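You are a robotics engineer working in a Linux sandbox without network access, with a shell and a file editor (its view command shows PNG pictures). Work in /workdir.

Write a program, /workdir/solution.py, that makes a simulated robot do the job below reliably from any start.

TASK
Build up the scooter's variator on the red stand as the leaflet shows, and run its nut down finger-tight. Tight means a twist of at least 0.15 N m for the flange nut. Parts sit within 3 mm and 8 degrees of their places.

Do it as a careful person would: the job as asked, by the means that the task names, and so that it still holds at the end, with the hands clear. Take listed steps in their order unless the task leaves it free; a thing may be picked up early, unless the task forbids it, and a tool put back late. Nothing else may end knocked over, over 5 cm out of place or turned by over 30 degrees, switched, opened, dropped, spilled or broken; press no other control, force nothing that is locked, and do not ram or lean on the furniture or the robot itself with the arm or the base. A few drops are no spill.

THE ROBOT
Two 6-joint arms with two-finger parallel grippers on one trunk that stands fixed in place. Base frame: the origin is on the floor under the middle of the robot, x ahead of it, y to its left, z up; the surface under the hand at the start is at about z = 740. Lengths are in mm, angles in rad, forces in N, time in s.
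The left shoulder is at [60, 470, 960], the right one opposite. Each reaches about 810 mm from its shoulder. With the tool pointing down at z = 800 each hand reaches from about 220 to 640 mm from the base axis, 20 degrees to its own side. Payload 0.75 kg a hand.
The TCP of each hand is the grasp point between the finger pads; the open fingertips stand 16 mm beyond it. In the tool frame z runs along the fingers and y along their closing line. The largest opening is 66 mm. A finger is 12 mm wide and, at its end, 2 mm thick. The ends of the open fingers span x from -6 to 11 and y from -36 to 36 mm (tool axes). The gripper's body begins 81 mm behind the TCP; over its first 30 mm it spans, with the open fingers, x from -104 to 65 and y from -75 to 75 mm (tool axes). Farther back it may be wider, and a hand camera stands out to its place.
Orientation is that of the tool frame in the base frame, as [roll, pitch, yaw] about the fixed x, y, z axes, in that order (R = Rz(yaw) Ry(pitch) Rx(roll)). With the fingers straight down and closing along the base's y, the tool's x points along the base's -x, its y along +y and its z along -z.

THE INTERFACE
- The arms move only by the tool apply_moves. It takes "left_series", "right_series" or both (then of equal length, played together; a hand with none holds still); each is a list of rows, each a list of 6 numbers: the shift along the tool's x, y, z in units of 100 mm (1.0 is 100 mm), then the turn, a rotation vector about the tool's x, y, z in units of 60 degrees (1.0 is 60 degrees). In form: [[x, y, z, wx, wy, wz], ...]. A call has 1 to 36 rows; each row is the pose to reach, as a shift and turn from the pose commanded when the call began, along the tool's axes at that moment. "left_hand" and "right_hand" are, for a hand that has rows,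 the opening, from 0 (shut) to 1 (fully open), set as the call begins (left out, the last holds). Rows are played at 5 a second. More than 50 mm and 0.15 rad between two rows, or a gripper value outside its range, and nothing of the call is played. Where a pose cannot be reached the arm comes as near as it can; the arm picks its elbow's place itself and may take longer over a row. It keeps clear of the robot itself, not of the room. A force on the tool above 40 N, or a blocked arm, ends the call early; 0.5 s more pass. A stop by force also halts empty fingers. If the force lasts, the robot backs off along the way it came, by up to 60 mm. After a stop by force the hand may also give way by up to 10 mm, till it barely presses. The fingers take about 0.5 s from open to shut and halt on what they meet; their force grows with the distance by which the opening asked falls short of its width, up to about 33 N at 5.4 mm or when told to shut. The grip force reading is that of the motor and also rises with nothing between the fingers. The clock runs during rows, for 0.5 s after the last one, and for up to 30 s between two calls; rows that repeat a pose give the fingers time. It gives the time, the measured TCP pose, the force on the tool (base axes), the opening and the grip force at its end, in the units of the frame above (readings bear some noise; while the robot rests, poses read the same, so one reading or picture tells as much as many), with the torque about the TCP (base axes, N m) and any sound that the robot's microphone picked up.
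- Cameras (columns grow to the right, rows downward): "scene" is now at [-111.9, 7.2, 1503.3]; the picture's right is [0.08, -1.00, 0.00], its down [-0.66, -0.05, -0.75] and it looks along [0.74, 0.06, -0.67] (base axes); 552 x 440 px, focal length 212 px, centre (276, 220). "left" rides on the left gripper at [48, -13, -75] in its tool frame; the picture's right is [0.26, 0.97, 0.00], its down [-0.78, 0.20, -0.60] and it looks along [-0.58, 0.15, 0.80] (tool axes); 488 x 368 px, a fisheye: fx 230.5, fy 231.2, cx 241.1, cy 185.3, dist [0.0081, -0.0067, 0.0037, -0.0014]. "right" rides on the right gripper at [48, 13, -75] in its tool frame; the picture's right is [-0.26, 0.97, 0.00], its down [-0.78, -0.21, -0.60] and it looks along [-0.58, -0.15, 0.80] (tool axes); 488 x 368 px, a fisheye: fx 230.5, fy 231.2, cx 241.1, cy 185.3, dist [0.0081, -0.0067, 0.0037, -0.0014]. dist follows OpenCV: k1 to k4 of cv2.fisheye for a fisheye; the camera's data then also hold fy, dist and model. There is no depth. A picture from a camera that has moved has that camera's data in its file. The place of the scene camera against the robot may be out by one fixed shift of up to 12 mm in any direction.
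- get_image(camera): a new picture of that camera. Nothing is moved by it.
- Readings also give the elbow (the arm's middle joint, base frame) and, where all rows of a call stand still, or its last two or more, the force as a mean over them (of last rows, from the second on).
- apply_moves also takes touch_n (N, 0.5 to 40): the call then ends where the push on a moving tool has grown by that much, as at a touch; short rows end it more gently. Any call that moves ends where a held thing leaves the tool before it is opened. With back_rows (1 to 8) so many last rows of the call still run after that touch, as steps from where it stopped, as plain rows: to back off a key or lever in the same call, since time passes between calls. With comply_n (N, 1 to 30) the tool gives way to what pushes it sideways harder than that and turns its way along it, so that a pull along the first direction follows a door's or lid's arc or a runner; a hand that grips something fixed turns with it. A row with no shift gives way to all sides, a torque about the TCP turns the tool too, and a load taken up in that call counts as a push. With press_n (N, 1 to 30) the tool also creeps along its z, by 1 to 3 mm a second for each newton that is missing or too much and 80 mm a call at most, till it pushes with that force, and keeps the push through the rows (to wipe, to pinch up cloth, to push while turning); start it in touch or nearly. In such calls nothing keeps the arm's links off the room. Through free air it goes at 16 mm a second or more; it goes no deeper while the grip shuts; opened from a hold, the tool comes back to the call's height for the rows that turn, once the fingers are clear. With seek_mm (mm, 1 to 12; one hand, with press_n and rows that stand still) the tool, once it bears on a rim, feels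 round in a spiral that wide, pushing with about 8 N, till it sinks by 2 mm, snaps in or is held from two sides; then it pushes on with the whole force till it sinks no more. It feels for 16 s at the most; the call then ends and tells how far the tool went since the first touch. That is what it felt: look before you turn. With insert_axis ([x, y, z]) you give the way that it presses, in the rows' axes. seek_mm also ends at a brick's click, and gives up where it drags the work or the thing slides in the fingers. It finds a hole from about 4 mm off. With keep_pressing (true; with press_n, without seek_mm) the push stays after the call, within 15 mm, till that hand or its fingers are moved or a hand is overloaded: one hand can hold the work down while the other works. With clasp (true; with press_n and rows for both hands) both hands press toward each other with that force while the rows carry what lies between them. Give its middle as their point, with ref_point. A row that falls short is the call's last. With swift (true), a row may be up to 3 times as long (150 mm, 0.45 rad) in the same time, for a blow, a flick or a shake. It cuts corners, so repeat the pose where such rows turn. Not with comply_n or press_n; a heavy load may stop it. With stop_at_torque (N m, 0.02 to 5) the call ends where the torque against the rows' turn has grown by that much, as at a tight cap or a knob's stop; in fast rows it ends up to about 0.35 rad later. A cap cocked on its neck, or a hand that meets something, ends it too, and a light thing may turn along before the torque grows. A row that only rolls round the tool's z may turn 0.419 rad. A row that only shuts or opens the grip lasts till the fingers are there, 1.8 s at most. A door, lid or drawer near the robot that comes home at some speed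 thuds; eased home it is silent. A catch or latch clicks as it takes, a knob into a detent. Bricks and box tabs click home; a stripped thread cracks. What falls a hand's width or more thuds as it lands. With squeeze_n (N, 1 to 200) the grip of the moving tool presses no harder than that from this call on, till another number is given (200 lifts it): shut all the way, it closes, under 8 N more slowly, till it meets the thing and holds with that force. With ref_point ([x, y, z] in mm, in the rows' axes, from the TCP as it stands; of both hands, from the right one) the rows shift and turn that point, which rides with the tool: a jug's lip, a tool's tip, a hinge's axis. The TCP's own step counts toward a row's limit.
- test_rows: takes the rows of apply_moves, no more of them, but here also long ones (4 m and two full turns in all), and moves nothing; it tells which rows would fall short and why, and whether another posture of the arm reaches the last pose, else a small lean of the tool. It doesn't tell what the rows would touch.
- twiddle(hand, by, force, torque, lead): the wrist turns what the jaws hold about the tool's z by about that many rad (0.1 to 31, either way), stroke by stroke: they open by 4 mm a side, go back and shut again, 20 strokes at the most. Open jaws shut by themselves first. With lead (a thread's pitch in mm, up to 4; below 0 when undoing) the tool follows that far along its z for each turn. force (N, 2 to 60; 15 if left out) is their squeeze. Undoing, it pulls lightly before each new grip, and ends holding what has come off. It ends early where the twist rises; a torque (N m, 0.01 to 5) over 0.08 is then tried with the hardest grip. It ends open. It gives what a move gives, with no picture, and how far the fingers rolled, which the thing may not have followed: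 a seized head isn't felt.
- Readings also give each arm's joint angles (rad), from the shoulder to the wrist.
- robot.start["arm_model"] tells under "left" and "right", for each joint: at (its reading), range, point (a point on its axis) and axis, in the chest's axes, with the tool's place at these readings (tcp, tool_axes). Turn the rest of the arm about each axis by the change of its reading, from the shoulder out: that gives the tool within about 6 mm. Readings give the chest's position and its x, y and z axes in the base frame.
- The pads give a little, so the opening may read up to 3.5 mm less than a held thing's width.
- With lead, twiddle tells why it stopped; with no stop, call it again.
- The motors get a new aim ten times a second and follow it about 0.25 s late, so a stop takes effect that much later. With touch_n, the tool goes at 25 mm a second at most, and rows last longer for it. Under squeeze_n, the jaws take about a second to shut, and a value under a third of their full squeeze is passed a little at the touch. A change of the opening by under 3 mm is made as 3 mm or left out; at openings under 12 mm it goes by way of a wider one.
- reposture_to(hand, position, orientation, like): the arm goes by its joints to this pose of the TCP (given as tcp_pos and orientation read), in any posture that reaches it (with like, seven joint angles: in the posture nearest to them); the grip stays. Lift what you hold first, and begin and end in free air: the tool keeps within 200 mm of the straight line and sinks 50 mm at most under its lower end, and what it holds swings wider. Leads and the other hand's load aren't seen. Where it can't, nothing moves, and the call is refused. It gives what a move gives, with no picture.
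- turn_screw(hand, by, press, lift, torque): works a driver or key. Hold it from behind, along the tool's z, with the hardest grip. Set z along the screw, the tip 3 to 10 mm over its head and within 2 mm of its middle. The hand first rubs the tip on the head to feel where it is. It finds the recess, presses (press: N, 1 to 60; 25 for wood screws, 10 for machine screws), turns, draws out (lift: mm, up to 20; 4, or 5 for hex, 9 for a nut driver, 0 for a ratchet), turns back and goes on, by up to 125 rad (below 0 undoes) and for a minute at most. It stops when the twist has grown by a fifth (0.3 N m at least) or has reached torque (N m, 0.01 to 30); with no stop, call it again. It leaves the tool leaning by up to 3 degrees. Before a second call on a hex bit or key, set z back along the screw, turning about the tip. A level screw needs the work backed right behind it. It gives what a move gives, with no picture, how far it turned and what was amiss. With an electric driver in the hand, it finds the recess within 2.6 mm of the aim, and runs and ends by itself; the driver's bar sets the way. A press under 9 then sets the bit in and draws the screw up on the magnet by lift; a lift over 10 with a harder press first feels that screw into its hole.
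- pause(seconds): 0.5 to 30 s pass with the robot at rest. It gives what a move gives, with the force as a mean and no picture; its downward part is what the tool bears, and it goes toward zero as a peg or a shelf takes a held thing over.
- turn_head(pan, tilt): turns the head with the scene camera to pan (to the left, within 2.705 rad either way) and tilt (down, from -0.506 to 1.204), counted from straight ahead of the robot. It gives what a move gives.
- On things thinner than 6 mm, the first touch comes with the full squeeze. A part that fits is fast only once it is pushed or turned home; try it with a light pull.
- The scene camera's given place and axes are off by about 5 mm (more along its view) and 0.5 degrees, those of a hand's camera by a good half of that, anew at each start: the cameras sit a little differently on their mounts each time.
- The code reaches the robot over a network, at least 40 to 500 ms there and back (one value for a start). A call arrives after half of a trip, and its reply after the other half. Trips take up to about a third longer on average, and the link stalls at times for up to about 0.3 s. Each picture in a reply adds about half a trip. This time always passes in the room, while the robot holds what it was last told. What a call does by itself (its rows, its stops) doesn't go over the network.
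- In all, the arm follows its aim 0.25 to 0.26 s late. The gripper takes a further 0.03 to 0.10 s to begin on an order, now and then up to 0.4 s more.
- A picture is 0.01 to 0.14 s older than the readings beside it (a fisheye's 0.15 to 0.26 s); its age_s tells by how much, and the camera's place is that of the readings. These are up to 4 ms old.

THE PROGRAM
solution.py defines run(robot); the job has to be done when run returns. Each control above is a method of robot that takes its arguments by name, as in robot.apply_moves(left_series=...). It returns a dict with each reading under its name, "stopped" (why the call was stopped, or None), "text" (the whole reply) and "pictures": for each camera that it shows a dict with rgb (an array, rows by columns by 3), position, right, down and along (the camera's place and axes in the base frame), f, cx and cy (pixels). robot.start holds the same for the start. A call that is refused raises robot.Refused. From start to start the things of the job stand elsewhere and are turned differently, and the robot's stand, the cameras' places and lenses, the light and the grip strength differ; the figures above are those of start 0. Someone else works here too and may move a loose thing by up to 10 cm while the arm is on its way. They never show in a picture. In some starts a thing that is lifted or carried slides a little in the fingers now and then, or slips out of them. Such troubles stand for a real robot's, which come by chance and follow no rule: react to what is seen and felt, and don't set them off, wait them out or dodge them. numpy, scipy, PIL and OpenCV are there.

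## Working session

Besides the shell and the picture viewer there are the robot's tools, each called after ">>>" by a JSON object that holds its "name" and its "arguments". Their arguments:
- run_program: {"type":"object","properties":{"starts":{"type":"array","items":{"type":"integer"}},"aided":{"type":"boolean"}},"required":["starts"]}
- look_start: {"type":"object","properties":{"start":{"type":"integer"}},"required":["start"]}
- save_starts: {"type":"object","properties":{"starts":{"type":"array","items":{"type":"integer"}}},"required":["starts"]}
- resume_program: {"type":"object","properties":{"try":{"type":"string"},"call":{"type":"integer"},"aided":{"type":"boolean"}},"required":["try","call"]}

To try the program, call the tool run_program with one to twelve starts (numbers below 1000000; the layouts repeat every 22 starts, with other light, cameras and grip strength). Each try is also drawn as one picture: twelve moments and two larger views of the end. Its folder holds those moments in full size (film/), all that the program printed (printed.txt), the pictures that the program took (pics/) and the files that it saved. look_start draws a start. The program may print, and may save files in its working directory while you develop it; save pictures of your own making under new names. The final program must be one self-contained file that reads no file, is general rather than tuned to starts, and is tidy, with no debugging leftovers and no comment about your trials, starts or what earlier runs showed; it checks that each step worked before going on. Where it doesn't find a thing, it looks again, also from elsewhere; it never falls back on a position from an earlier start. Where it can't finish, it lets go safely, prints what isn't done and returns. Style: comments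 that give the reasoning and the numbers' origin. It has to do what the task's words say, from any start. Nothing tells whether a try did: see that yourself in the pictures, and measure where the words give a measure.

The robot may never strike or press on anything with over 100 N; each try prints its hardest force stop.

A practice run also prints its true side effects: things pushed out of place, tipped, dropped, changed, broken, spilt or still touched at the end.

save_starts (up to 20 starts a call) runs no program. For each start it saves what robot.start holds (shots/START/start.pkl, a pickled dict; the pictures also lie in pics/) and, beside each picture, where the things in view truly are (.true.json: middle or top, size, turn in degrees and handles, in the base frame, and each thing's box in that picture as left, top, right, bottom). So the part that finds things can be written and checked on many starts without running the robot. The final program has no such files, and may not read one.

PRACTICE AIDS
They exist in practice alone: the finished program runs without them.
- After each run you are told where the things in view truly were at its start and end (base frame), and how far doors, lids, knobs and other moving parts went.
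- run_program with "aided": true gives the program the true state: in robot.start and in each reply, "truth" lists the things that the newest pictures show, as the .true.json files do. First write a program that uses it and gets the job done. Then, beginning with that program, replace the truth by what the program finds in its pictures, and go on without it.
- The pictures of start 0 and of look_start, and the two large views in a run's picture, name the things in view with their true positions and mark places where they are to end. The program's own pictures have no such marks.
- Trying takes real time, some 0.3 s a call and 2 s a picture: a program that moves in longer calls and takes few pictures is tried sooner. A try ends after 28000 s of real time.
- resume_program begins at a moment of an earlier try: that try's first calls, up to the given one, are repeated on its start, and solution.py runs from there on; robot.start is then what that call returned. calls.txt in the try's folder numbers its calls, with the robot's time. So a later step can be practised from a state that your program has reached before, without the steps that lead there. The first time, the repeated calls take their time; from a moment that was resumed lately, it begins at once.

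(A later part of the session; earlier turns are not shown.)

>>> {"name": "run_program", "arguments": {"starts": [347,343,335,355,349,350,336,338,340,332,337,334]}}

```text
start 347: the program ran to its end; ended at 1367 s after 610 calls; force stops 1, the hardest at 40 N; side effects: none; picture: runs/057_start347/film.png
truly, at the start (base frame, mm): variator pulley middle [530.0, 109.0, 781.0], turned -96.0 degrees; steel boss middle [492.0, 422.0, 768.0], turned 45.0 degrees; ramp plate middle [451.0, -70.0, 758.0], turned -157.0 degrees; roller weight middle [603.0, 286.0, 759.0], turned -120.0 degrees; roller weight middle [440.0, -209.0, 759.0], turned -117.0 degrees; roller weight middle [600.0, 211.0, 759.0], turned 138.0 degrees; roller weight middle [670.0, -184.0, 747.0], turned 40.0 degrees; roller weight middle [438.0, 232.0, 759.0], turned -70.0 degrees; roller weight middle [586.0, -241.0, 759.0], turned -171.0 degrees; slide piece middle [480.0, 214.0, 758.0], turned -64.0 degrees; slide piece middle [678.0, 379.0, 746.0], turned -29.0 degrees; slide piece middle [502.0, 375.0, 758.0], turned -8.0 degrees; flange nut middle [520.0, -235.0, 755.0], turned 56.0 degrees; parts board middle [541.0, -138.0, 748.0], turned -93.0 degrees; parts board middle [540.0, 315.0, 748.0], turned -90.0 degrees
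truly, at the end (base frame, mm): variator pulley middle [518.0, 91.0, 781.0], turned -98.0 degrees; ramp plate middle [518.0, 90.0, 799.0], turned -99.0 degrees; slide piece middle [564.0, 108.0, 797.0], turned 22.0 degrees; slide piece middle [480.0, 120.0, 797.0], turned 141.0 degrees; slide piece middle [510.0, 42.0, 797.0], turned -99.0 degrees; flange nut middle [518.0, 91.0, 812.0], turned 52.0 degrees; duster middle [509.0, 557.0, 759.0], its own corners [[434.0, 615.0, 769.0], [487.0, 562.0, 741.0], [467.0, 499.0, 741.0], [581.0, 630.0, 741.0]], 28% lying open; parts board middle [540.0, 315.0, 748.0], turned -90.0 degrees; parts board middle [535.0, -148.0, 748.0], turned -88.0 degrees
the nut is not in the fingers as planned
stopped in row 4 (right hand): the torque grew by the amount asked
stopped in row 20 (right hand): the torque grew by the amount asked
stopped in row 8 (right hand): the torque grew by the amount asked
the variator is built and its nut is tight
stopped in row 10 (left hand): the force on the tool passed its limit at 40 N (the readings are from after the stop)
the stand is back in its place

start 343: the program ran to its end; ended at 1518 s after 625 calls; force stops 0; side effects: none; picture: runs/057_start343/film.png
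truly, at the start (base frame, mm): variator pulley middle [538.0, 78.0, 781.0], turned -94.0 degrees; steel boss middle [438.0, 270.0, 768.0], turned -26.0 degrees; ramp plate middle [520.0, -111.0, 763.0], turned 168.0 degrees; roller weight middle [554.0, 422.0, 759.0], turned 100.0 degrees; roller weight middle [607.0, -250.0, 759.0], turned 23.0 degrees; roller weight middle [598.0, 209.0, 759.0], turned 128.0 degrees; roller weight middle [609.0, -142.0, 759.0], turned -93.0 degrees; roller weight middle [518.0, 171.0, 747.0], turned -6.0 degrees; roller weight middle [545.0, -213.0, 759.0], turned 127.0 degrees; slide piece middle [637.0, 188.0, 746.0], turned -91.0 degrees; slide piece middle [619.0, 416.0, 758.0], turned -168.0 degrees; slide piece middle [513.0, 319.0, 758.0], turned 106.0 degrees; flange nut middle [424.0, -227.0, 755.0], turned -156.0 degrees; parts board middle [534.0, -139.0, 748.0], turned -93.0 degrees; parts board middle [540.0, 315.0, 748.0], turned -90.0 degrees; duster middle [509.0, 557.0, 759.0], its own corners [[434.0, 615.0, 769.0], [487.0, 562.0, 741.0], [467.0, 499.0, 741.0], [581.0, 630.0, 741.0]], 28% lying open
truly, at the end (base frame, mm): variator pulley middle [527.0, 76.0, 781.0], turned -112.0 degrees; ramp plate middle [527.0, 76.0, 799.0], turned 127.0 degrees; slide piece middle [508.0, 31.0, 797.0], turned -113.0 degrees; slide piece middle [576.0, 83.0, 797.0], turned 7.0 degrees; slide piece middle [496.0, 116.0, 797.0], turned 127.0 degrees; flange nut middle [527.0, 76.0, 812.0], turned -129.0 degrees; duster middle [509.0, 557.0, 759.0], its own corners [[434.0, 615.0, 769.0], [487.0, 562.0, 741.0], [467.0, 499.0, 741.0], [581.0, 630.0, 741.0]], 28% lying open; parts board middle [539.0, 316.0, 748.0],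 turned -90.0 degrees; parts board middle [534.0, -139.0, 748.0], turned -93.0 degrees
stopped in row 6 (right hand): the torque grew by the amount asked
stopped in row 4 (right hand): the torque grew by the amount asked
the variator is built and its nut is tight
the stand is back in its place

start 335: the program ran to its end; ended at 1391 s after 565 calls; force stops 0; side effects: none; picture: runs/057_start335/film.png
truly, at the start (base frame, mm): variator pulley middle [578.0, 51.0, 781.0], turned 152.0 degrees; steel boss middle [520.0, 234.0, 768.0], turned 49.0 degrees; ramp plate middle [517.0, -135.0, 763.0], turned 24.0 degrees; roller weight middle [550.0, 358.0, 759.0], turned -83.0 degrees; roller weight middle [441.0, -299.0, 759.0], turned 165.0 degrees; roller weight middle [642.0, 333.0, 759.0], turned 91.0 degrees; roller weight middle [634.0, -220.0, 759.0], turned 53.0 degrees; roller weight middle [406.0, 296.0, 747.0], turned 61.0 degrees; roller weight middle [677.0, -279.0, 747.0], turned -61.0 degrees; slide piece middle [567.0, 232.0, 758.0], turned -147.0 degrees; slide piece middle [521.0, 310.0, 758.0], turned 32.0 degrees; slide piece middle [630.0, 280.0, 758.0], turned -45.0 degrees; flange nut middle [497.0, -287.0, 755.0], turned -59.0 degrees; parts board middle [548.0, 269.0, 748.0], turned -91.0 degrees; parts board middle [541.0, -192.0, 748.0], turned -89.0 degrees; duster middle [509.0, 507.0, 759.0], its own corners [[434.0, 566.0, 769.0], [487.0, 512.0, 741.0], [467.0, 449.0, 741.0], [581.0, 581.0, 741.0]], 28% lying open
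truly, at the end (base frame, mm): variator pulley middle [568.0, 44.0, 781.0], turned 151.0 degrees; ramp plate middle [568.0, 44.0, 799.0], turned 30.0 degrees; slide piece middle [525.0, 68.0, 797.0], turned 150.0 degrees; slide piece middle [610.0, 69.0, 797.0], turned 30.0 degrees; slide piece middle [568.0, -5.0, 797.0], turned -89.0 degrees; flange nut middle [568.0, 44.0, 812.0], turned -45.0 degrees; duster middle [509.0, 507.0, 759.0], its own corners [[434.0, 566.0, 769.0], [487.0, 512.0, 741.0], [467.0, 449.0, 741.0], [581.0, 581.0, 741.0]], 28% lying open; parts board middle [548.0, 269.0, 748.0], turned -91.0 degrees; parts board middle [541.0, -192.0, 748.0], turned -89.0 degrees
stopped in row 14 (right hand): the torque grew by the amount asked
stopped in row 9 (right hand): the torque grew by the amount asked
the variator is built and its nut is tight
stopped in row 13 (left hand): the arm was blocked (hand on something outside)
the stand is back in its place

start 355: the program ran to its end; ended at 1614 s after 617 calls; force stops 0; side effects: none; picture: runs/057_start355/film.png
truly, at the start (base frame, mm): variator pulley middle [495.0, 29.0, 781.0], turned -96.0 degrees; steel boss middle [649.0, 119.0, 751.0], turned 0.0 degrees; ramp plate middle [469.0, -146.0, 762.0], turned 26.0 degrees; roller weight middle [546.0, 175.0, 759.0], turned 102.0 degrees; roller weight middle [645.0, -192.0, 759.0], turned 75.0 degrees; roller weight middle [521.0, 269.0, 759.0], turned 101.0 degrees; roller weight middle [570.0, -159.0, 759.0], turned 126.0 degrees; roller weight middle [573.0, 307.0, 759.0], turned -160.0 degrees; roller weight middle [598.0, -321.0, 747.0], turned -114.0 degrees; slide piece middle [600.0, 205.0, 757.0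], turned -90.0 degrees; slide piece middle [494.0, 402.0, 746.0], turned -55.0 degrees; flange nut middle [508.0, -279.0, 755.0], turned 65.0 degrees; parts board middle [540.0, -185.0, 748.0], turned -90.0 degrees
truly, at the end (base frame, mm): variator pulley middle [483.0, 24.0, 781.0], turned -96.0 degrees; ramp plate middle [484.0, 24.0, 799.0], turned 145.0 degrees; slide piece middle [528.0, 45.0, 797.0], turned 25.0 degrees; slide piece middle [478.0, -24.0, 797.0], turned -95.0 degrees; slide piece middle [443.0, 53.0, 797.0], turned 145.0 degrees; flange nut middle [483.0, 24.0, 812.0], turned 130.0 degrees; duster middle [509.0, 507.0, 759.0], its own corners [[434.0, 566.0, 769.0], [487.0, 512.0, 741.0], [467.0, 452.0, 741.0], [581.0, 580.0, 741.0]], 28% lying open; parts board middle [540.0, 265.0, 748.0], turned -90.0 degrees; parts board middle [540.0, -185.0, 748.0], turned -90.0 degrees
stopped in row 6 (right hand): the torque grew by the amount asked
stopped in row 8 (right hand): the torque grew by the amount asked
the variator is built and its nut is tight
the stand is back in its place

start 349: the program ran to its end; ended at 1250 s after 526 calls; force stops 0; side effects: none; picture: runs/057_start349/film.png
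truly, at the start (base frame, mm): variator pulley middle [475.0, -76.0, 781.0], turned 176.0 degrees; steel boss middle [536.0, 66.0, 768.0], turned 14.0 degrees; ramp plate middle [467.0, -217.0, 762.0], turned 176.0 degrees; roller weight middle [434.0, 80.0, 759.0], turned -89.0 degrees; roller weight middle [503.0, -371.0, 759.0], turned -112.0 degrees; roller weight middle [627.0, 191.0, 759.0], turned 16.0 degrees; roller weight middle [682.0, -346.0, 747.0], turned -70.0 degrees; roller weight middle [641.0, 264.0, 759.0], turned -116.0 degrees; roller weight middle [693.0, -432.0, 750.0], turned -154.0 degrees; slide piece middle [587.0, 256.0, 758.0], turned -147.0 degrees; slide piece middle [573.0, 208.0, 758.0], turned -90.0 degrees; flange nut middle [542.0, -350.0, 755.0], turned -177.0 degrees; parts board middle [540.0, 165.0, 748.0], turned -90.0 degrees; parts board middle [540.0, -285.0, 748.0], turned -90.0 degrees; duster middle [509.0, 407.0, 759.0], its own corners [[434.0, 465.0, 769.0], [487.0, 412.0, 741.0], [467.0, 349.0, 741.0], [581.0, 480.0, 741.0]], 28% lying open
truly, at the end (base frame, mm): variator pulley middle [466.0, -74.0, 781.0], turned -179.0 degrees; ramp plate middle [466.0, -74.0, 799.0], turned -180.0 degrees; slide piece middle [491.0, -116.0, 797.0], turned -60.0 degrees; slide piece middle [490.0, -31.0, 797.0], turned 60.0 degrees; slide piece middle [415.0, -74.0, 797.0], turned -179.0 degrees; flange nut middle [466.0, -74.0, 812.0], turned -135.0 degrees; duster middle [509.0, 407.0, 759.0], its own corners [[434.0, 465.0, 769.0], [487.0, 412.0, 741.0], [467.0, 349.0, 741.0], [581.0, 480.0, 741.0]], 28% lying open; parts board middle [540.0, -285.0, 748.0], turned -90.0 degrees; parts board middle [540.0, 165.0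, 748.0], turned -90.0 degrees
stopped in row 10 (right hand): the torque grew by the amount asked
stopped in row 3 (right hand): the torque grew by the amount asked
the variator is built and its nut is tight
the stand is back in its place

start 350: the program ran to its end; ended at 1266 s after 549 calls; force stops 0; side effects: none; picture: runs/057_start350/film.png
truly, at the start (base frame, mm): variator pulley middle [586.0, 15.0, 781.0], turned -99.0 degrees; steel boss middle [578.0, 119.0, 768.0], turned 49.0 degrees; ramp plate middle [543.0, -193.0, 763.0], turned -44.0 degrees; roller weight middle [610.0, 298.0, 759.0], turned -154.0 degrees; roller weight middle [643.0, -120.0, 759.0], turned -178.0 degrees; roller weight middle [558.0, 313.0, 759.0], turned -47.0 degrees; roller weight middle [580.0, -295.0, 759.0], turned 29.0 degrees; roller weight middle [546.0, 272.0, 759.0], turned 23.0 degrees; roller weight middle [685.0, -183.0, 759.0], turned 18.0 degrees; slide piece middle [470.0, 165.0, 750.0], turned -165.0 degrees; slide piece middle [619.0, 226.0, 758.0], turned -170.0 degrees; slide piece middle [566.0, 202.0, 758.0], turned 129.0 degrees; flange nut middle [577.0, -335.0, 755.0], turned -159.0 degrees; parts board middle [589.0, -223.0, 748.0], turned -81.0 degrees; parts board middle [590.0, 215.0, 748.0], turned -90.0 degrees
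truly, at the end (base frame, mm): variator pulley middle [576.0, 6.0, 781.0], turned -107.0 degrees; ramp plate middle [576.0, 6.0, 799.0], turned 12.0 degrees; slide piece middle [543.0, 42.0, 797.0], turned 132.0 degrees; slide piece middle [561.0, -40.0, 797.0], turned -108.0 degrees; slide piece middle [624.0, 16.0, 797.0], turned 12.0 degrees; flange nut middle [576.0, 6.0, 812.0], turned -124.0 degrees; duster middle [559.0, 457.0, 759.0], its own corners [[484.0, 515.0, 769.0], [537.0, 462.0, 741.0], [517.0, 399.0, 741.0], [631.0, 530.0, 741.0]], 28% lying open; parts board middle [590.0, 215.0, 748.0], turned -90.0 degrees; parts board middle [589.0, -223.0, 748.0], turned -81.0 degrees
stopped in row 6 (right hand): the held thing left the tool
no roller is in sight
stopped in row 8 (right hand): the torque grew by the amount asked
stopped in row 7 (right hand): the torque grew by the amount asked
the variator is built and its nut is tight
the stand is back in its place

start 336: the program ran to its end; ended at 1457 s after 650 calls; force stops 1, the hardest at 40 N; side effects: none; picture: runs/057_start336/film.png
truly, at the start (base frame, mm): variator pulley middle [465.0, 43.0, 781.0], turned 95.0 degrees; steel boss middle [513.0, 187.0, 768.0], turned 100.0 degrees; ramp plate middle [515.0, -100.0, 762.0], turned -176.0 degrees; roller weight middle [554.0, 208.0, 759.0], turned -23.0 degrees; roller weight middle [668.0, -263.0, 747.0], turned -74.0 degrees; roller weight middle [679.0, 355.0, 747.0], turned -132.0 degrees; roller weight middle [513.0, -230.0, 759.0], turned -150.0 degrees; roller weight middle [495.0, 384.0, 750.0], turned 170.0 degrees; roller weight middle [626.0, -149.0, 759.0], turned 179.0 degrees; slide piece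 middle [457.0, 209.0, 758.0], turned 102.0 degrees; slide piece middle [596.0, 375.0, 758.0], turned 81.0 degrees; slide piece middle [547.0, 412.0, 746.0], turned -175.0 degrees; flange nut middle [614.0, -211.0, 755.0], turned 24.0 degrees; parts board middle [535.0, -183.0, 748.0], turned -91.0 degrees; parts board middle [540.0, 265.0, 748.0], turned -90.0 degrees
truly, at the end (base frame, mm): variator pulley middle [453.0, 46.0, 781.0], turned 88.0 degrees; ramp plate middle [452.0, 46.0, 799.0], turned -153.0 degrees; slide piece middle [455.0, 95.0, 797.0], turned 87.0 degrees; slide piece middle [494.0, 19.0, 797.0], turned -33.0 degrees; flange nut middle [453.0, 46.0, 812.0], turned 69.0 degrees; duster middle [509.0, 507.0, 759.0], its own corners [[434.0, 565.0, 769.0], [487.0, 512.0, 741.0], [467.0, 449.0, 741.0], [581.0, 580.0, 741.0]], 28% lying open; parts board middle [540.0, 264.0, 748.0], turned -90.0 degrees; parts board middle [535.0, -183.0, 748.0], turned -91.0 degrees
stopped in row 6 (left hand): the held thing left the tool
stopped in row 5 (right hand): the held thing left the tool
stopped in row 5 (right hand): the force on the tool passed its limit at 40 N (the readings are from after the stop)
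stopped in row 14 (right hand): the held thing left the tool
stopped in row 3 (right hand): the torque grew by the amount asked
stopped in row 4 (right hand): the torque grew by the amount asked
stopped in row 4 (right hand): the torque grew by the amount asked
stopped in row 9 (right hand): the torque grew by the amount asked
stopped in row 4 (right hand): the torque grew by the amount asked
the variator is built and its nut is tight
the stand is back in its place

start 338: the program ran to its end; ended at 1326 s after 587 calls; force stops 0; side effects: none; picture: runs/057_start338/film.png
truly, at the start (base frame, mm): variator pulley middle [588.0, 45.0, 781.0], turned 174.0 degrees; steel boss middle [560.0, 190.0, 768.0], turned -74.0 degrees; ramp plate middle [659.0, -130.0, 758.0], turned 52.0 degrees; roller weight middle [644.0, 360.0, 759.0], turned -177.0 degrees; roller weight middle [390.0, -247.0, 750.0], turned -175.0 degrees; roller weight middle [606.0, 174.0, 759.0], turned -170.0 degrees; roller weight middle [623.0, -269.0, 759.0], turned 172.0 degrees; roller weight middle [654.0, 172.0, 759.0], turned -52.0 degrees; roller weight middle [587.0, -245.0, 759.0], turned -12.0 degrees; slide piece middle [495.0, 125.0, 746.0], turned -145.0 degrees; slide piece middle [448.0, 205.0, 750.0], turned 99.0 degrees; flange nut middle [540.0, -288.0, 755.0], turned 83.0 degrees; parts board middle [590.0, 265.0, 748.0], turned -90.0 degrees
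truly, at the end (base frame, mm): variator pulley middle [578.0, 38.0, 781.0], turned 168.0 degrees; ramp plate middle [578.0, 37.0, 799.0], turned 48.0 degrees; slide piece middle [529.0, 47.0, 797.0], turned 168.0 degrees; slide piece middle [593.0, -9.0, 797.0], turned -72.0 degrees; slide piece middle [611.0, 74.0, 797.0], turned 48.0 degrees; flange nut middle [578.0, 38.0, 812.0], turned 93.0 degrees; duster middle [559.0, 507.0, 759.0], its own corners [[484.0, 566.0, 769.0], [537.0, 512.0, 741.0], [517.0, 449.0, 741.0], [631.0, 581.0, 741.0]], 28% lying open; parts board middle [590.0, 265.0, 748.0], turned -90.0 degrees; parts board middle [595.0, -189.0, 748.0], turned -89.0 degrees
stopped in row 10 (right hand): the torque grew by the amount asked
stopped in row 6 (right hand): the torque grew by the amount asked
the variator is built and its nut is tight
the stand is back in its place

start 340: the program ran to its end; ended at 1241 s after 567 calls; force stops 0; side effects: none; picture: runs/057_start340/film.png
truly, at the start (base frame, mm): variator pulley middle [491.0, 7.0, 781.0], turned -8.0 degrees; steel boss middle [474.0, 221.0, 768.0], turned -17.0 degrees; ramp plate middle [464.0, -177.0, 761.0], turned 149.0 degrees; roller weight middle [473.0, 109.0, 759.0], turned -63.0 degrees; roller weight middle [561.0, -255.0, 759.0], turned -90.0 degrees; roller weight middle [504.0, 274.0, 759.0], turned 77.0 degrees; roller weight middle [637.0, -109.0, 747.0], turned 23.0 degrees; roller weight middle [647.0, 263.0, 759.0], turned 135.0 degrees; roller weight middle [659.0, -276.0, 750.0], turned 89.0 degrees; slide piece middle [525.0, 181.0, 758.0], turned -76.0 degrees; slide piece middle [432.0, 289.0, 758.0], turned 110.0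 degrees; slide piece middle [577.0, 340.0, 746.0], turned 35.0 degrees; flange nut middle [447.0, -320.0, 755.0], turned 20.0 degrees; parts board middle [540.0, 215.0, 748.0], turned -90.0 degrees; parts board middle [540.0, -235.0, 748.0], turned -90.0 degrees; duster middle [509.0, 457.0, 759.0], its own corners [[434.0, 515.0, 769.0], [487.0, 462.0, 741.0], [467.0, 399.0, 741.0], [581.0, 530.0, 741.0]], 28% lying open
truly, at the end (base frame, mm): variator pulley middle [479.0, 7.0, 781.0], turned -12.0 degrees; ramp plate middle [479.0, 7.0, 799.0], turned -133.0 degrees; slide piece middle [446.0, -29.0, 797.0], turned -132.0 degrees; slide piece middle [464.0, 54.0, 797.0], turned 107.0 degrees; slide piece middle [527.0, -4.0, 797.0], turned -13.0 degrees; flange nut middle [479.0, 7.0, 812.0], turned 34.0 degrees; duster middle [509.0, 457.0, 759.0], its own corners [[434.0, 515.0, 769.0], [487.0, 462.0, 741.0], [467.0, 399.0, 741.0], [581.0, 530.0, 741.0]], 28% lying open; parts board middle [538.0, -236.0, 748.0], turned -90.0 degrees; parts board middle [540.0, 215.0, 748.0], turned -90.0 degrees
stopped in row 6 (left hand): the held thing left the tool
stopped in row 5 (right hand): the held thing left the tool
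stopped in row 13 (right hand): the torque grew by the amount asked
stopped in row 4 (right hand): the torque grew by the amount asked
the variator is built and its nut is tight
the stand is back in its place

start 332: the program ran to its end; ended at 1676 s after 676 calls; force stops 0; side effects: none; picture: runs/057_start332/film.png
truly, at the start (base frame, mm): variator pulley middle [502.0, -59.0, 781.0], turned 19.0 degrees; steel boss middle [554.0, 81.0, 768.0], turned -152.0 degrees; ramp plate middle [548.0, -308.0, 761.0], turned -79.0 degrees; roller weight middle [416.0, 250.0, 747.0], turned 97.0 degrees; roller weight middle [514.0, -217.0, 759.0], turned 171.0 degrees; roller weight middle [496.0, 96.0, 759.0], turned 107.0 degrees; roller weight middle [389.0, -213.0, 747.0], turned 69.0 degrees; roller weight middle [667.0, 148.0, 747.0], turned -90.0 degrees; roller weight middle [667.0, -333.0, 747.0], turned 45.0 degrees; slide piece middle [500.0, 246.0, 758.0], turned -5.0 degrees; slide piece middle [445.0, 150.0, 758.0], turned -57.0 degrees; slide piece middle [563.0, 174.0, 758.0], turned 16.0 degrees; flange nut middle [659.0, -229.0, 752.0], turned 143.0 degrees; parts board middle [540.0, 165.0, 748.0], turned -90.0 degrees; parts board middle [540.0, -285.0, 748.0], turned -90.0 degrees; duster middle [509.0, 407.0, 759.0], its own corners [[434.0, 465.0, 769.0], [487.0, 412.0, 741.0], [467.0, 349.0, 741.0], [581.0, 480.0, 741.0]], 28% lying open
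truly, at the end (base frame, mm): variator pulley middle [492.0, -58.0, 781.0], turned 23.0 degrees; ramp plate middle [492.0, -58.0, 799.0], turned 23.0 degrees; slide piece middle [485.0, -107.0, 797.0], turned -97.0 degrees; slide piece middle [537.0, -38.0, 797.0], turned 23.0 degrees; slide piece middle [451.0, -28.0, 797.0], turned 143.0 degrees; flange nut middle [492.0, -58.0, 812.0], turned 66.0 degrees; duster middle [509.0, 407.0, 759.0], its own corners [[434.0, 465.0, 769.0], [487.0, 412.0, 741.0], [467.0, 349.0, 741.0], [581.0, 480.0, 741.0]], 28% lying open; parts board middle [540.0, -285.0, 748.0], turned -90.0 degrees; parts board middle [540.0, 165.0, 748.0], turned -90.0 degrees
stopped in row 4 (right hand): the held thing left the tool
a part has slipped out of the right hand
stopped in row 7 (right hand): the torque grew by the amount asked
stopped in row 7 (right hand): the torque grew by the amount asked
the variator is built and its nut is tight
the stand is back in its place

start 337: the program ran to its end; ended at 3696 s after 1552 calls; force stops 2, the hardest at 40 N; side effects: none; picture: runs/057_start337/film.png
truly, at the start (base frame, mm): variator pulley middle [470.0, -85.0, 781.0], turned 172.0 degrees; steel boss middle [492.0, 138.0, 768.0], turned 54.0 degrees; ramp plate middle [540.0, -252.0, 763.0], turned 179.0 degrees; roller weight middle [597.0, 263.0, 759.0], turned 31.0 degrees; roller weight middle [637.0, -206.0, 759.0], turned -39.0 degrees; roller weight middle [674.0, 211.0, 750.0], turned -51.0 degrees; roller weight middle [542.0, -347.0, 759.0], turned 37.0 degrees; roller weight middle [558.0, 64.0, 759.0], turned 49.0 degrees; roller weight middle [498.0, -347.0, 759.0], turned 71.0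 degrees; slide piece middle [433.0, 32.0, 746.0], turned -76.0 degrees; slide piece middle [491.0, 60.0, 758.0], turned 130.0 degrees; slide piece middle [650.0, 104.0, 758.0], turned -36.0 degrees; flange nut middle [445.0, -359.0, 755.0], turned -27.0 degrees; parts board middle [539.0, -295.0, 748.0], turned -88.0 degrees; parts board middle [540.0, 165.0, 748.0], turned -90.0 degrees
truly, at the end (base frame, mm): variator pulley middle [365.0, 36.0, 781.0], turned 160.0 degrees; steel boss middle [365.0, 36.0, 773.0], turned -19.0 degrees; ramp plate middle [540.0, -252.0, 763.0], turned 179.0 degrees; roller weight middle [428.0, 487.0, 747.0], turned -147.0 degrees; roller weight middle [346.0, -253.0, 750.0], turned 44.0 degrees; roller weight middle [676.0, 209.0, 750.0], turned -51.0 degrees; roller weight middle [333.0, 29.0, 783.0], turned 36.0 degrees; roller weight middle [345.0, 417.0, 750.0], turned -16.0 degrees; roller weight middle [356.0, 3.0, 783.0], turned 29.0 degrees; slide piece middle [326.0, 210.0, 746.0], turned -124.0 degrees; slide piece middle [350.0, 314.0, 750.0], turned 143.0 degrees; slide piece middle [687.0, 96.0, 746.0], turned 177.0 degrees; flange nut middle [445.0, -359.0, 755.0], turned -27.0 degrees; duster middle [509.0, 407.0, 759.0], its own corners [[434.0, 466.0, 769.0], [487.0, 412.0, 741.0], [467.0, 349.0, 741.0], [581.0, 481.0, 741.0]], 28% lying open; parts board middle [539.0, -295.0, 748.0], turned -88.0 degrees; parts board middle [555.0, 171.0, 748.0], turned -87.0 degrees
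stopped in row 8 (right hand): the held thing left the tool
no boss is in sight
the stand is no longer where it was
the stand is no longer where it was
stopped in row 5 (right hand): the force on the tool passed its limit at 40 N (the readings are from after the stop)
the roller is not in the fingers as planned
the roller is not in the fingers as planned
the stand is no longer where it was
the stand is no longer where it was
the stand is no longer where it was
the stand is no longer where it was
stopped in row 2 (left hand): the force on the tool passed its limit at 40 N (the readings are from after the stop)
the stand is no longer where it was
the stand is no longer where it was
the roller is not in the fingers as planned
the stand could not be brought within reach
the stand is no longer where it was
the roller is not in the fingers as planned
the stand is no longer where it was
the stand is no longer where it was
stopping: too much has gone wrong
not done: roller, plate, slide, nut, tightening the nut, putting the stand back

start 334: the program ran to its end; ended at 1339 s after 574 calls; force stops 0; side effects: none; picture: runs/057_start334/film.png
truly, at the start (base frame, mm): variator pulley middle [585.0, 30.0, 781.0], turned -143.0 degrees; steel boss middle [589.0, 301.0, 768.0], turned -103.0 degrees; ramp plate middle [472.0, -161.0, 762.0], turned 163.0 degrees; roller weight middle [609.0, 262.0, 759.0], turned 72.0 degrees; roller weight middle [579.0, -247.0, 759.0], turned -91.0 degrees; roller weight middle [555.0, 395.0, 747.0], turned 138.0 degrees; roller weight middle [412.0, -349.0, 750.0], turned -65.0 degrees; roller weight middle [525.0, 263.0, 759.0], turned 100.0 degrees; roller weight middle [587.0, -111.0, 759.0], turned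 -108.0 degrees; slide piece middle [569.0, 253.0, 758.0], turned -73.0 degrees; slide piece middle [531.0, 181.0, 758.0], turned -152.0 degrees; slide piece middle [455.0, 257.0, 758.0], turned 84.0 degrees; flange nut middle [593.0, -189.0, 755.0], turned -147.0 degrees; parts board middle [541.0, 265.0, 748.0], turned -92.0 degrees; parts board middle [540.0, -185.0, 748.0], turned -90.0 degrees
truly, at the end (base frame, mm): variator pulley middle [573.0, 28.0, 781.0], turned -147.0 degrees; ramp plate middle [573.0, 28.0, 799.0], turned -149.0 degrees; slide piece middle [616.0, 5.0, 797.0], turned -28.0 degrees; slide piece middle [530.0, 1.0, 797.0], turned -147.0 degrees; slide piece middle [571.0, 77.0, 797.0], turned 92.0 degrees; flange nut middle [573.0, 28.0, 812.0], turned -165.0 degrees; duster middle [509.0, 507.0, 759.0], its own corners [[434.0, 565.0, 769.0], [487.0, 512.0, 741.0], [467.0, 449.0, 741.0], [581.0, 580.0, 741.0]], 28% lying open; parts board middle [541.0, 265.0, 748.0], turned -92.0 degrees; parts board middle [540.0, -185.0, 748.0], turned -90.0 degrees
stopped in row 6 (right hand): the held thing left the tool
stopped in row 13 (right hand): the torque grew by the amount asked
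stopped in row 5 (right hand): the torque grew by the amount asked
the variator is built and its nut is tight
the stand is back in its place
```

```bash
cd /workdir && ls runs/057_start337 | head; ls runs/057_start337/pics | wc -l; head -c 6000 runs/057_start337/calls.txt; cat runs/057_start337/printed.txt; cat proof.py sheet.py
```

```text
calls.txt
film
film.png
pics
printed.txt
solution.py
1094
1 0.8 s reposture_to
2 5.2 s apply_moves
3 5.3 s get_image
4 8.4 s apply_moves
5 8.5 s get_image
6 11.8 s apply_moves
7 11.9 s get_image
8 15.4 s apply_moves
9 15.5 s get_image
10 18.6 s apply_moves
11 18.7 s get_image
12 19.6 s reposture_to
13 23.2 s apply_moves
14 26.2 s apply_moves
15 26.3 s get_image
16 30.6 s apply_moves
17 33.2 s apply_moves
18 33.4 s get_image
19 36.4 s apply_moves
20 36.5 s get_image
21 39.8 s apply_moves
22 40.0 s get_image
23 43.5 s apply_moves
24 43.6 s get_image
25 46.6 s apply_moves
26 46.8 s get_image
27 49.9 s apply_moves
28 50.0 s get_image
29 54.3 s apply_moves
30 76.1 s apply_moves
31 76.2 s get_image
32 79.5 s apply_moves
33 79.8 s get_image
34 82.3 s apply_moves
35 82.5 s get_image
36 88.2 s apply_moves
37 93.2 s apply_moves
38 93.3 s get_image
39 97.2 s apply_moves
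40 97.3 s get_image
41 101.2 s apply_moves
42 101.3 s get_image
43 106.0 s apply_moves
44 111.4 s apply_moves
45 111.5 s get_image
46 144.6 s apply_moves
47 144.7 s get_image
48 149.2 s apply_moves
49 149.3 s get_image
50 151.1 s apply_moves
51 152.5 s apply_moves
52 153.7 s apply_moves
53 156.3 s apply_moves
54 156.4 s get_image
55 160.5 s apply_moves
56 160.6 s get_image
57 162.7 s apply_moves
58 164.7 s apply_moves
59 165.6 s reposture_to
60 166.8 s apply_moves
61 168.7 s apply_moves
62 173.8 s apply_moves
63 178.6 s apply_moves
64 178.7 s get_image
65 181.5 s apply_moves
66 181.6 s get_image
67 185.1 s apply_moves
68 185.2 s get_image
69 187.8 s apply_moves
70 189.6 s apply_moves
71 190.7 s apply_moves
72 191.8 s apply_moves
73 192.8 s apply_moves
74 194.0 s apply_moves
75 197.3 s apply_moves
76 200.3 s apply_moves
77 202.9 s apply_moves
78 203.8 s reposture_to
79 210.1 s apply_moves
80 212.9 s apply_moves
81 214.9 s apply_moves
82 215.1 s get_image
83 218.6 s apply_moves
84 218.8 s get_image
85 221.2 s apply_moves
86 223.1 s apply_moves
87 224.3 s apply_moves
88 226.9 s apply_moves
89 229.7 s apply_moves
90 232.9 s apply_moves
91 233.8 s reposture_to
92 235.4 s apply_moves
93 238.3 s apply_moves
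94 240.7 s apply_moves
95 240.8 s get_image
96 247.4 s apply_moves
97 251.6 s apply_moves
98 251.7 s get_image
99 254.7 s apply_moves
100 255.7 s apply_moves
101 259.1 s apply_moves
102 259.2 s get_image
103 267.5 s apply_moves
104 267.6 s get_image
105 272.5 s apply_moves
106 272.6 s get_image
107 277.7 s apply_moves
108 283.4 s apply_moves
109 283.5 s get_image
110 288.4 s apply_moves
111 288.5 s get_image
112 291.2 s apply_moves
113 291.4 s get_image
114 296.7 s apply_moves
115 300.9 s apply_moves
116 301.0 s get_image
117 305.9 s apply_moves
118 306.0 s get_image
119 309.3 s apply_moves
120 309.4 s get_image
121 312.3 s apply_moves
122 312.4 s get_image
123 315.5 s apply_moves
124 315.6 s get_image
125 319.7 s apply_moves
126 322.1 s apply_moves
127 322.3 s get_image
128 325.4 s apply_moves
129 325.5 s get_image
130 328.8 s apply_moves
131 328.9 s get_image
132 332.5 s apply_moves
133 332.6 s get_image
134 335.5 s apply_moves
135 335.6 s get_image
136 338.7 s apply_moves
137 338.8 s get_image
138 342.9 s apply_moves
139 349.4 s apply_moves
140 349.6 s get_image
141 351.8 s apply_moves
142 352.8 s apply_moves
143 354.2 s apply_moves
144 355.7 s apply_moves
145 357.5 s apply_moves
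146 358.9 s apply_moves
147 361.5 s apply_moves
148 364.3 s apply_moves
149 366.4 s apply_moves
150 367.2 s reposture_to
151 368.4 s apply_moves
152 371.4 s apply_moves
153 374.2 s apply_moves
154 374.3 s get_image
155 379.1 s apply_moves
156 379.2 s get_image
157 383.2 s apply_moves
158 383.3 s get_image
159 387.6 s apply_moves
160 387.7 s get_image
161 389.4 s apply_moves
162 390.4 s apply_moves
163 391.9 s apply_moves
164 393.1 s apply_moves
165 395.7 s apply_moves
166 395.8 s get_image
167 400.0 s apply_moves
168 400.1 s get_image
169 401.5 s apply_moves
170 402.5 s apply_moves
171 403.7 s apply_moves
172 404.7 s apply_moves
173 407.0 s apply_moves
174 410.2 s apply_moves
175 411.2 s apply_moves
176 414.0 s apply_moves
177 417.3 s apply_moves
178 417.4 s get_image
179 422.0 s apply_moves
180 422.1 s get_image
181 425.7 s apply_moves
182 425.9 s get_image
183 428.7 s apply_moves
184 428.8 s get_image
185 433.2 s apply_moves
186 433.3 s get_image
187 435.1 s apply_moves
188 436.5 s apply_moves
189 437.7 s apply_moves
190 440.4 s apply_moves
191 440.5 s get_image
192 446.6 s apply_moves
193 451.9 s apply_moves
194 452.0 s get_image
195 453.3 s apply_moves
196 456.5 s apply_moves
197 459.0 s apply_moves
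198 459.1 s get_image
199 468.2 s apply_moves
200 468.4 s get_image
201 470.4 s apply_moves
202 472.4 s apply_moves
203 473.2 s reposture_to
204 475.3 s apply_moves
205 477.1 s apply_moves
206 480.8 s apply_moves
207 485.8 s apply_moves
208 485.9 s get_image
209 490.8 s apply_moves
210 491.0 s get_image
211 496.3 s apply_moves
212 501.7 s apply_moves
213 501.8 s get_image
214 506.8 s apply_moves
215 506.9 s get_image
216 509.4 s apply_moves
217 509.5 s get_image
218 512.5 s apply_moves
219 512.8 s get_image
220 518.1 s apply_moves
221 522.0 s apply_moves
222 522.1 s get_image
223 526.0 s apply_moves
224 526.1 s get_image
225 529.2 s apply_moves
226 529.5 s get_image
227 532.6 s apply_moves
228 532.7 s get_image
229 536.6 s apply_moves
230 539.4 s apply_moves
231 539.6 s get_image
232 542.7 s apply_moves
233 542.8 s get_image
234 546.1 s apply_moves
235 546.2 s get_image
236 549.7 s apply_moves
237 549.8 s get_image
238 552.9 s apply_moves
239 553.0 s get_image
240 556.1 s apply_moves
241 556.3 s get_image
242 560.4 s apply_moves
243 566.1 s apply_moves
244 566.3 s get_image
245 571.4 s apply_moves
246 571.5 s get_image
247 583.7 s apply_moves
248 583.8 s get_image
249 585.3 s apply_moves
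250 586.7 s apply_moves
251 587.7 s apply_moves
252 589.4 s apply_moves
253 590.4 s apply_moves
254 591.6 s apply_moves
255 593.6 s apply_moves
256 593.8 s get_image
257 599.3 s apply_moves
258 599.5 s get_image
259 601.2 s apply_moves
260 603.2 s apply_moves
261 604.0 s reposture_to
262 605.2 s apply_moves
263 607.0 s apply_moves
2stopped in row 8 (right hand): the held thing left the tool
no boss is in sight
the stand is no longer where it was
the stand is no longer where it was
stopped in row 5 (right hand): the force on the tool passed its limit at 40 N (the readings are from after the stop)
the roller is not in the fingers as planned
the roller is not in the fingers as planned
the stand is no longer where it was
the stand is no longer where it was
the stand is no longer where it was
the stand is no longer where it was
stopped in row 2 (left hand): the force on the tool passed its limit at 40 N (the readings are from after the stop)
the stand is no longer where it was
the stand is no longer where it was
the roller is not in the fingers as planned
the stand could not be brought within reach
the stand is no longer where it was
the roller is not in the fingers as planned
the stand is no longer where it was
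the stand is no longer where it was
stopping: too much has gone wrong
not done: roller, plate, slide, nut, tightening the nut, putting the stand back
import sys,glob,json,cv2,numpy as np
def proj(c,P):
    R=np.array([c['right'],c['down'],c['along']]); q=(np.atleast_2d(P)-c['position'])@R.T
    r=np.hypot(q[:,0],q[:,1]); th=np.arctan2(r,q[:,2])
    return np.c_[c['cx']+c['f']*th*q[:,0]/r,c['cy']+c['fy']*th*q[:,1]/r]
def crop(im,c,r,size=210):
    M=np.array([[size/2/r,0,size/2-c[0]*size/2/r],[0,size/2/r,size/2-c[1]*size/2/r]])
    return cv2.warpAffine(im,M,(size,size),flags=cv2.INTER_CUBIC)
tiles=[]; disc=np.hypot(*(np.mgrid[:210,:210]-105))<80
for d in sorted(sum([glob.glob('runs/'+a+'*') for a in sys.argv[1:]],[])):
    fs=sorted((f for f in glob.glob(d+'/pics/*.json') if 'scene' not in f and 'true' not in f),key=lambda f:int(f.split('/')[-1].split('_')[0]))
    good=[]
    for f in fs:
        c=json.load(open(f)); P=np.array([336,10,781.]); dist=np.linalg.norm(P-c['position'])
        u=proj(c,P)[0]
        if dist<200 and np.hypot(u[0]-c['cx'],u[1]-c['cy'])<150:
            im=cv2.imread(f[:-4]+'png'); t=crop(im,u,230*78/dist); h=cv2.cvtColor(t,cv2.COLOR_BGR2HSV)
            y=((h[...,0]>17)&(h[...,0]<36)&(h[...,1]>70)&(h[...,2]>70)).astype(np.uint8); y[~disc]=0
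            n,_,st,_=cv2.connectedComponentsWithStats(cv2.morphologyEx(y,cv2.MORPH_OPEN,np.ones((3,3))))
            good.append((f,t,int((st[1:,4]>60).sum())))
    best=[i for i,g in enumerate(good) if g[2]>=5]
    i=best[-1]
    c=json.load(open(fs[-1])); im=cv2.imread(fs[-1][:-4]+'png')
    h=cv2.cvtColor(im,cv2.COLOR_BGR2HSV); red=((h[...,0]<8)|(h[...,0]>172))&(h[...,1]>120)&(h[...,2]>50)
    g=((h[...,0]>50)&(h[...,0]<85)&(h[...,1]>110)&(h[...,2]>50))[:190]; ys,xs=np.nonzero(g); cen=((np.percentile(xs,3)+np.percentile(xs,97))/2,(np.percentile(ys,3)+np.percentile(ys,97))/2)
    row=[good[i][1],crop(im,cen,95)]
    for t,l in zip(row,(d[-3:]+' '+good[i][0].split('/')[-1][:-5],'end')):
        cv2.putText(t,l,(3,14),0,0.45,(0,255,255),1)
    tiles.append(np.hstack(row))
while len(tiles)%3: tiles.append(tiles[0]*0)
cv2.imwrite('/tmp/m.png',np.vstack([np.hstack(tiles[i:i+3]) for i in range(0,len(tiles),3)]))
import sys,glob,json,cv2,numpy as np
exec(open('proof.py').read().split('tiles=')[0])
d,a,b=sys.argv[1],int(sys.argv[2]),int(sys.argv[3]); size=int(sys.argv[4]) if len(sys.argv)>4 else 155
tiles=[]
for f in sorted((f for f in glob.glob('runs/'+d+'/pics/*.json') if 'scene' not in f and 'true' not in f),key=lambda f:int(f.split('/')[-1].split('_')[0])):
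    n=int(f.split('/')[-1].split('_')[0]); c=json.load(open(f)); P=np.array([336,10,781.]); dist=np.linalg.norm(P-c['position']); u=proj(c,P)[0]
    if a<=n<=b and dist<230 and np.hypot(u[0]-c['cx'],u[1]-c['cy'])<170:
        t=crop(cv2.imread(f[:-4]+'png'),u,230*85/dist,size); cv2.putText(t,f.split('/')[-1][:-5],(3,12),0,0.4,(0,255,255),1); tiles.append(t)
cols=1250//size
while len(tiles)%cols: tiles.append(tiles[0]*0)
cv2.imwrite(sys.argv[5] if len(sys.argv)>5 else '/tmp/m.png',np.vstack([np.hstack(tiles[i:i+cols]) for i in range(0,len(tiles),cols)])); print(len(tiles))
```

View /workdir/runs/057_start337/film.png

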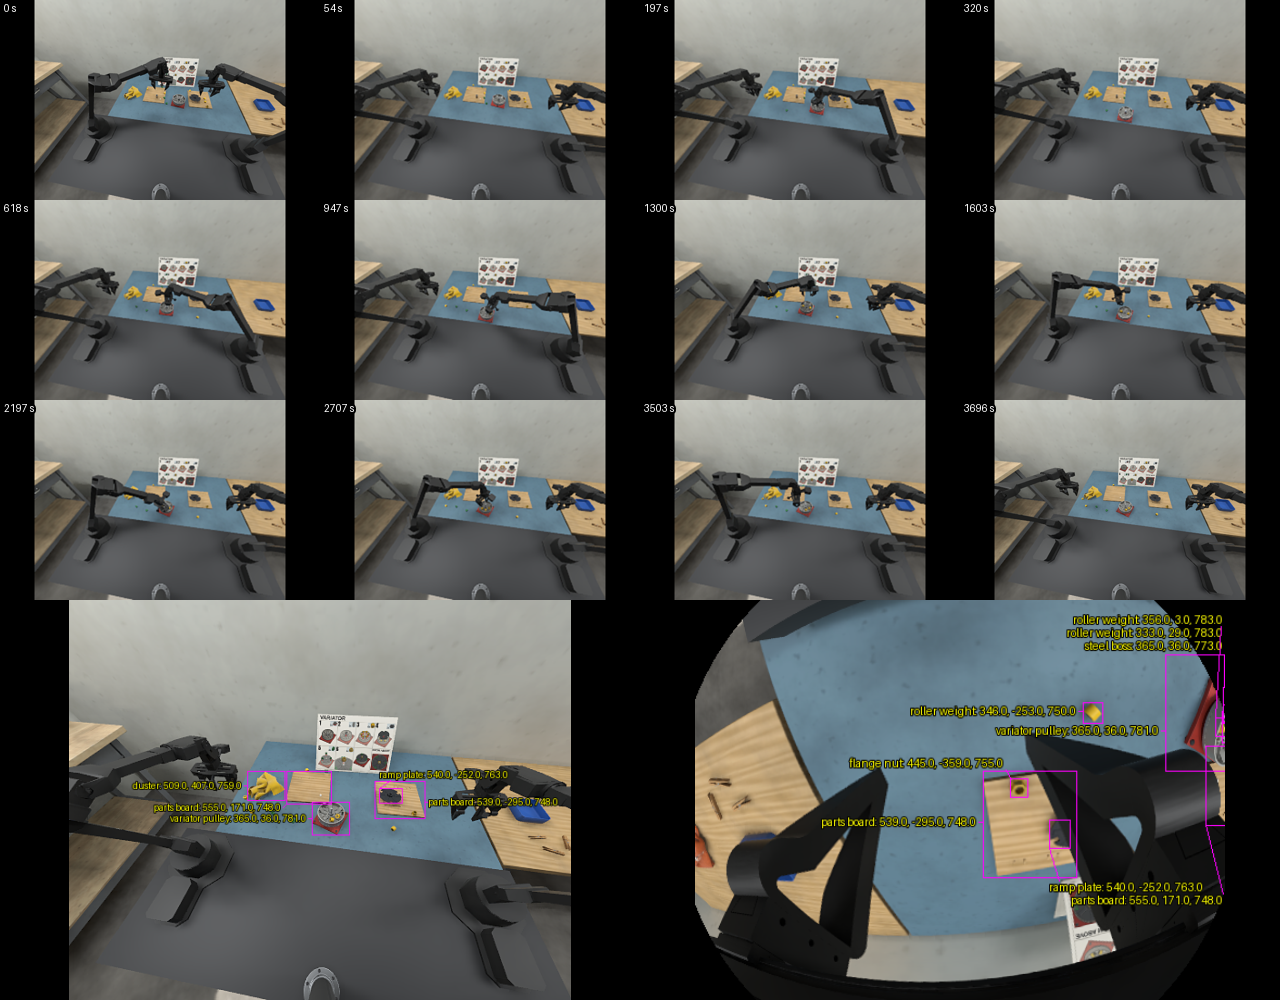

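```bash
cd /workdir && ls runs/057_start337/pics | sort -n | grep png | head -150 | tr '\n' ' '; echo; python3 sheet.py 057_start337 0 260 155; cat replay.py | head -60; wc -l src/*
```

```text
000_left.png 000_right.png 000_scene.png 004_left.png 006_left.png 009_left.png 011_left.png 014_left.png 019_left.png 023_right.png 025_right.png 028_right.png 030_right.png 033_right.png 035_right.png 040_left.png 042_left.png 045_left.png 050_right.png 052_right.png 055_right.png 059_left.png 062_left.png 064_left.png 070_left.png 072_left.png 082_right.png 084_right.png 087_right.png 103_right.png 105_right.png 118_right.png 122_left.png 126_left.png 129_left.png 131_left.png 135_right.png 137_right.png 139_left.png 143_left.png 145_left.png 147_left.png 149_left.png 151_left.png 155_right.png 157_right.png 159_right.png 161_right.png 163_right.png 166_right.png 169_left.png 184_left.png 187_left.png 189_left.png 191_left.png 197_left.png 200_left.png 210_left.png 213_left.png 215_right.png 217_right.png 219_right.png 224_right.png 228_right.png 232_right.png 234_right.png 243_left.png 245_left.png 249_right.png 251_right.png 253_left.png 255_left.png 258_left.png 261_left.png 263_left.png 265_left.png 268_right.png 270_right.png 272_right.png 274_right.png 276_right.png 279_right.png 282_left.png 284_left.png 286_left.png 295_left.png 297_left.png 305_right.png 317_right.png 319_right.png 321_right.png 327_right.png 329_right.png 336_right.png 338_right.png 343_right.png 346_right.png 352_right.png 354_right.png 357_left.png 359_left.png 362_left.png 368_left.png 370_left.png 377_left.png 379_left.png 390_left.png 392_left.png 396_left.png 398_left.png 405_left.png 408_left.png 411_right.png 413_right.png 416_left.png 418_left.png 420_left.png 422_left.png 424_left.png 427_left.png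 430_right.png 432_right.png 434_right.png 436_right.png 438_right.png 440_right.png 443_right.png 445_right.png 448_right.png 450_right.png 452_right.png 454_right.png 456_right.png 458_right.png 461_right.png 463_right.png 465_right.png 467_right.png 469_right.png 471_right.png 473_right.png 475_right.png 478_right.png 480_right.png 494_right.png 496_right.png 498_right.png 513_left.png 525_left.png 528_right.png 
24
exec(open('/workdir/dev.py').read())
class FakeArm:
    def __init__(s,hand): s.hand=hand; s.mat=None; s.side=1 if hand=='left' else -1
    at=Arm.at
def load(run,name='views.pkl',final=True):
    D=pickle.load(open(f'/workdir/runs/{run}/{name}','rb'))
    arms={h:FakeArm(h) for h in HANDS}; V=[]
    _VIEWS.clear()
    for d in D:
        a=arms[d['hand']]; a.offset=d['offset'].copy(); a.flange=d.get('flange',np.zeros(2)); a.mount=d['mount']; a.told_mount=d['told']; a.width=d['width']
        a.held=(SHAPES[d['held'][0]],d['held'][1]) if d['held'] else None
        v=HandView(d['pic'],a,d['read']); v.marks=d['marks']; v.T0=d['T']; v.truth=d.get('truth'); v.call=d.get('call'); V.append(v)
    return arms,V
def show_masks(c):
    im=(c.view.rgb*0.5).astype(np.uint8)
    for k,col in ('yellow',(255,255,0)),('green',(0,255,0)),('grey',(255,255,255)),('red',(255,0,0)): im[c.masks[k]]=col
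    return im
def marks(v,scale=2,box=None,gain=1.0):
    return overlay(v,[((STAND if k=='stand' else SHAPES[k]),v.T@T) for k,T,_ in v.marks],scale,box,gain)
def gallery(V,idx=None,r=55,scale=3,cols=6,out='/tmp/m.png',plain=False,gain=1.0,skip=('stand',)):
    ims=[];lab=[]
    for v in V:
        if idx is not None and v.index not in idx: continue
        m=[x for x in v.marks if x[0] not in skip]
        if not m: continue
        c=v.pixel((v.T@m[0][1])[:3,3])
        if plain: ims.append(overlay(v,[],scale,(c,r),gain)); lab.append(v.index)
        ims.append(marks(v,scale,(c,r),gain)); lab.append('%d %s'%(v.index,m[0][2]))
    if out: save(ims,cols=cols,labels=lab,out=out)
    return ims,lab
   103 src/a_base.py
   113 src/b_shape.py
   152 src/c_models.py
   190 src/d_view.py
   323 src/e_arm.py
    85 src/f_colour.py
   173 src/g_bench.py
   348 src/h_find.py
   244 src/i_grasp.py
   392 src/j_job.py
   574 src/k_steps.py
  2697 total
```

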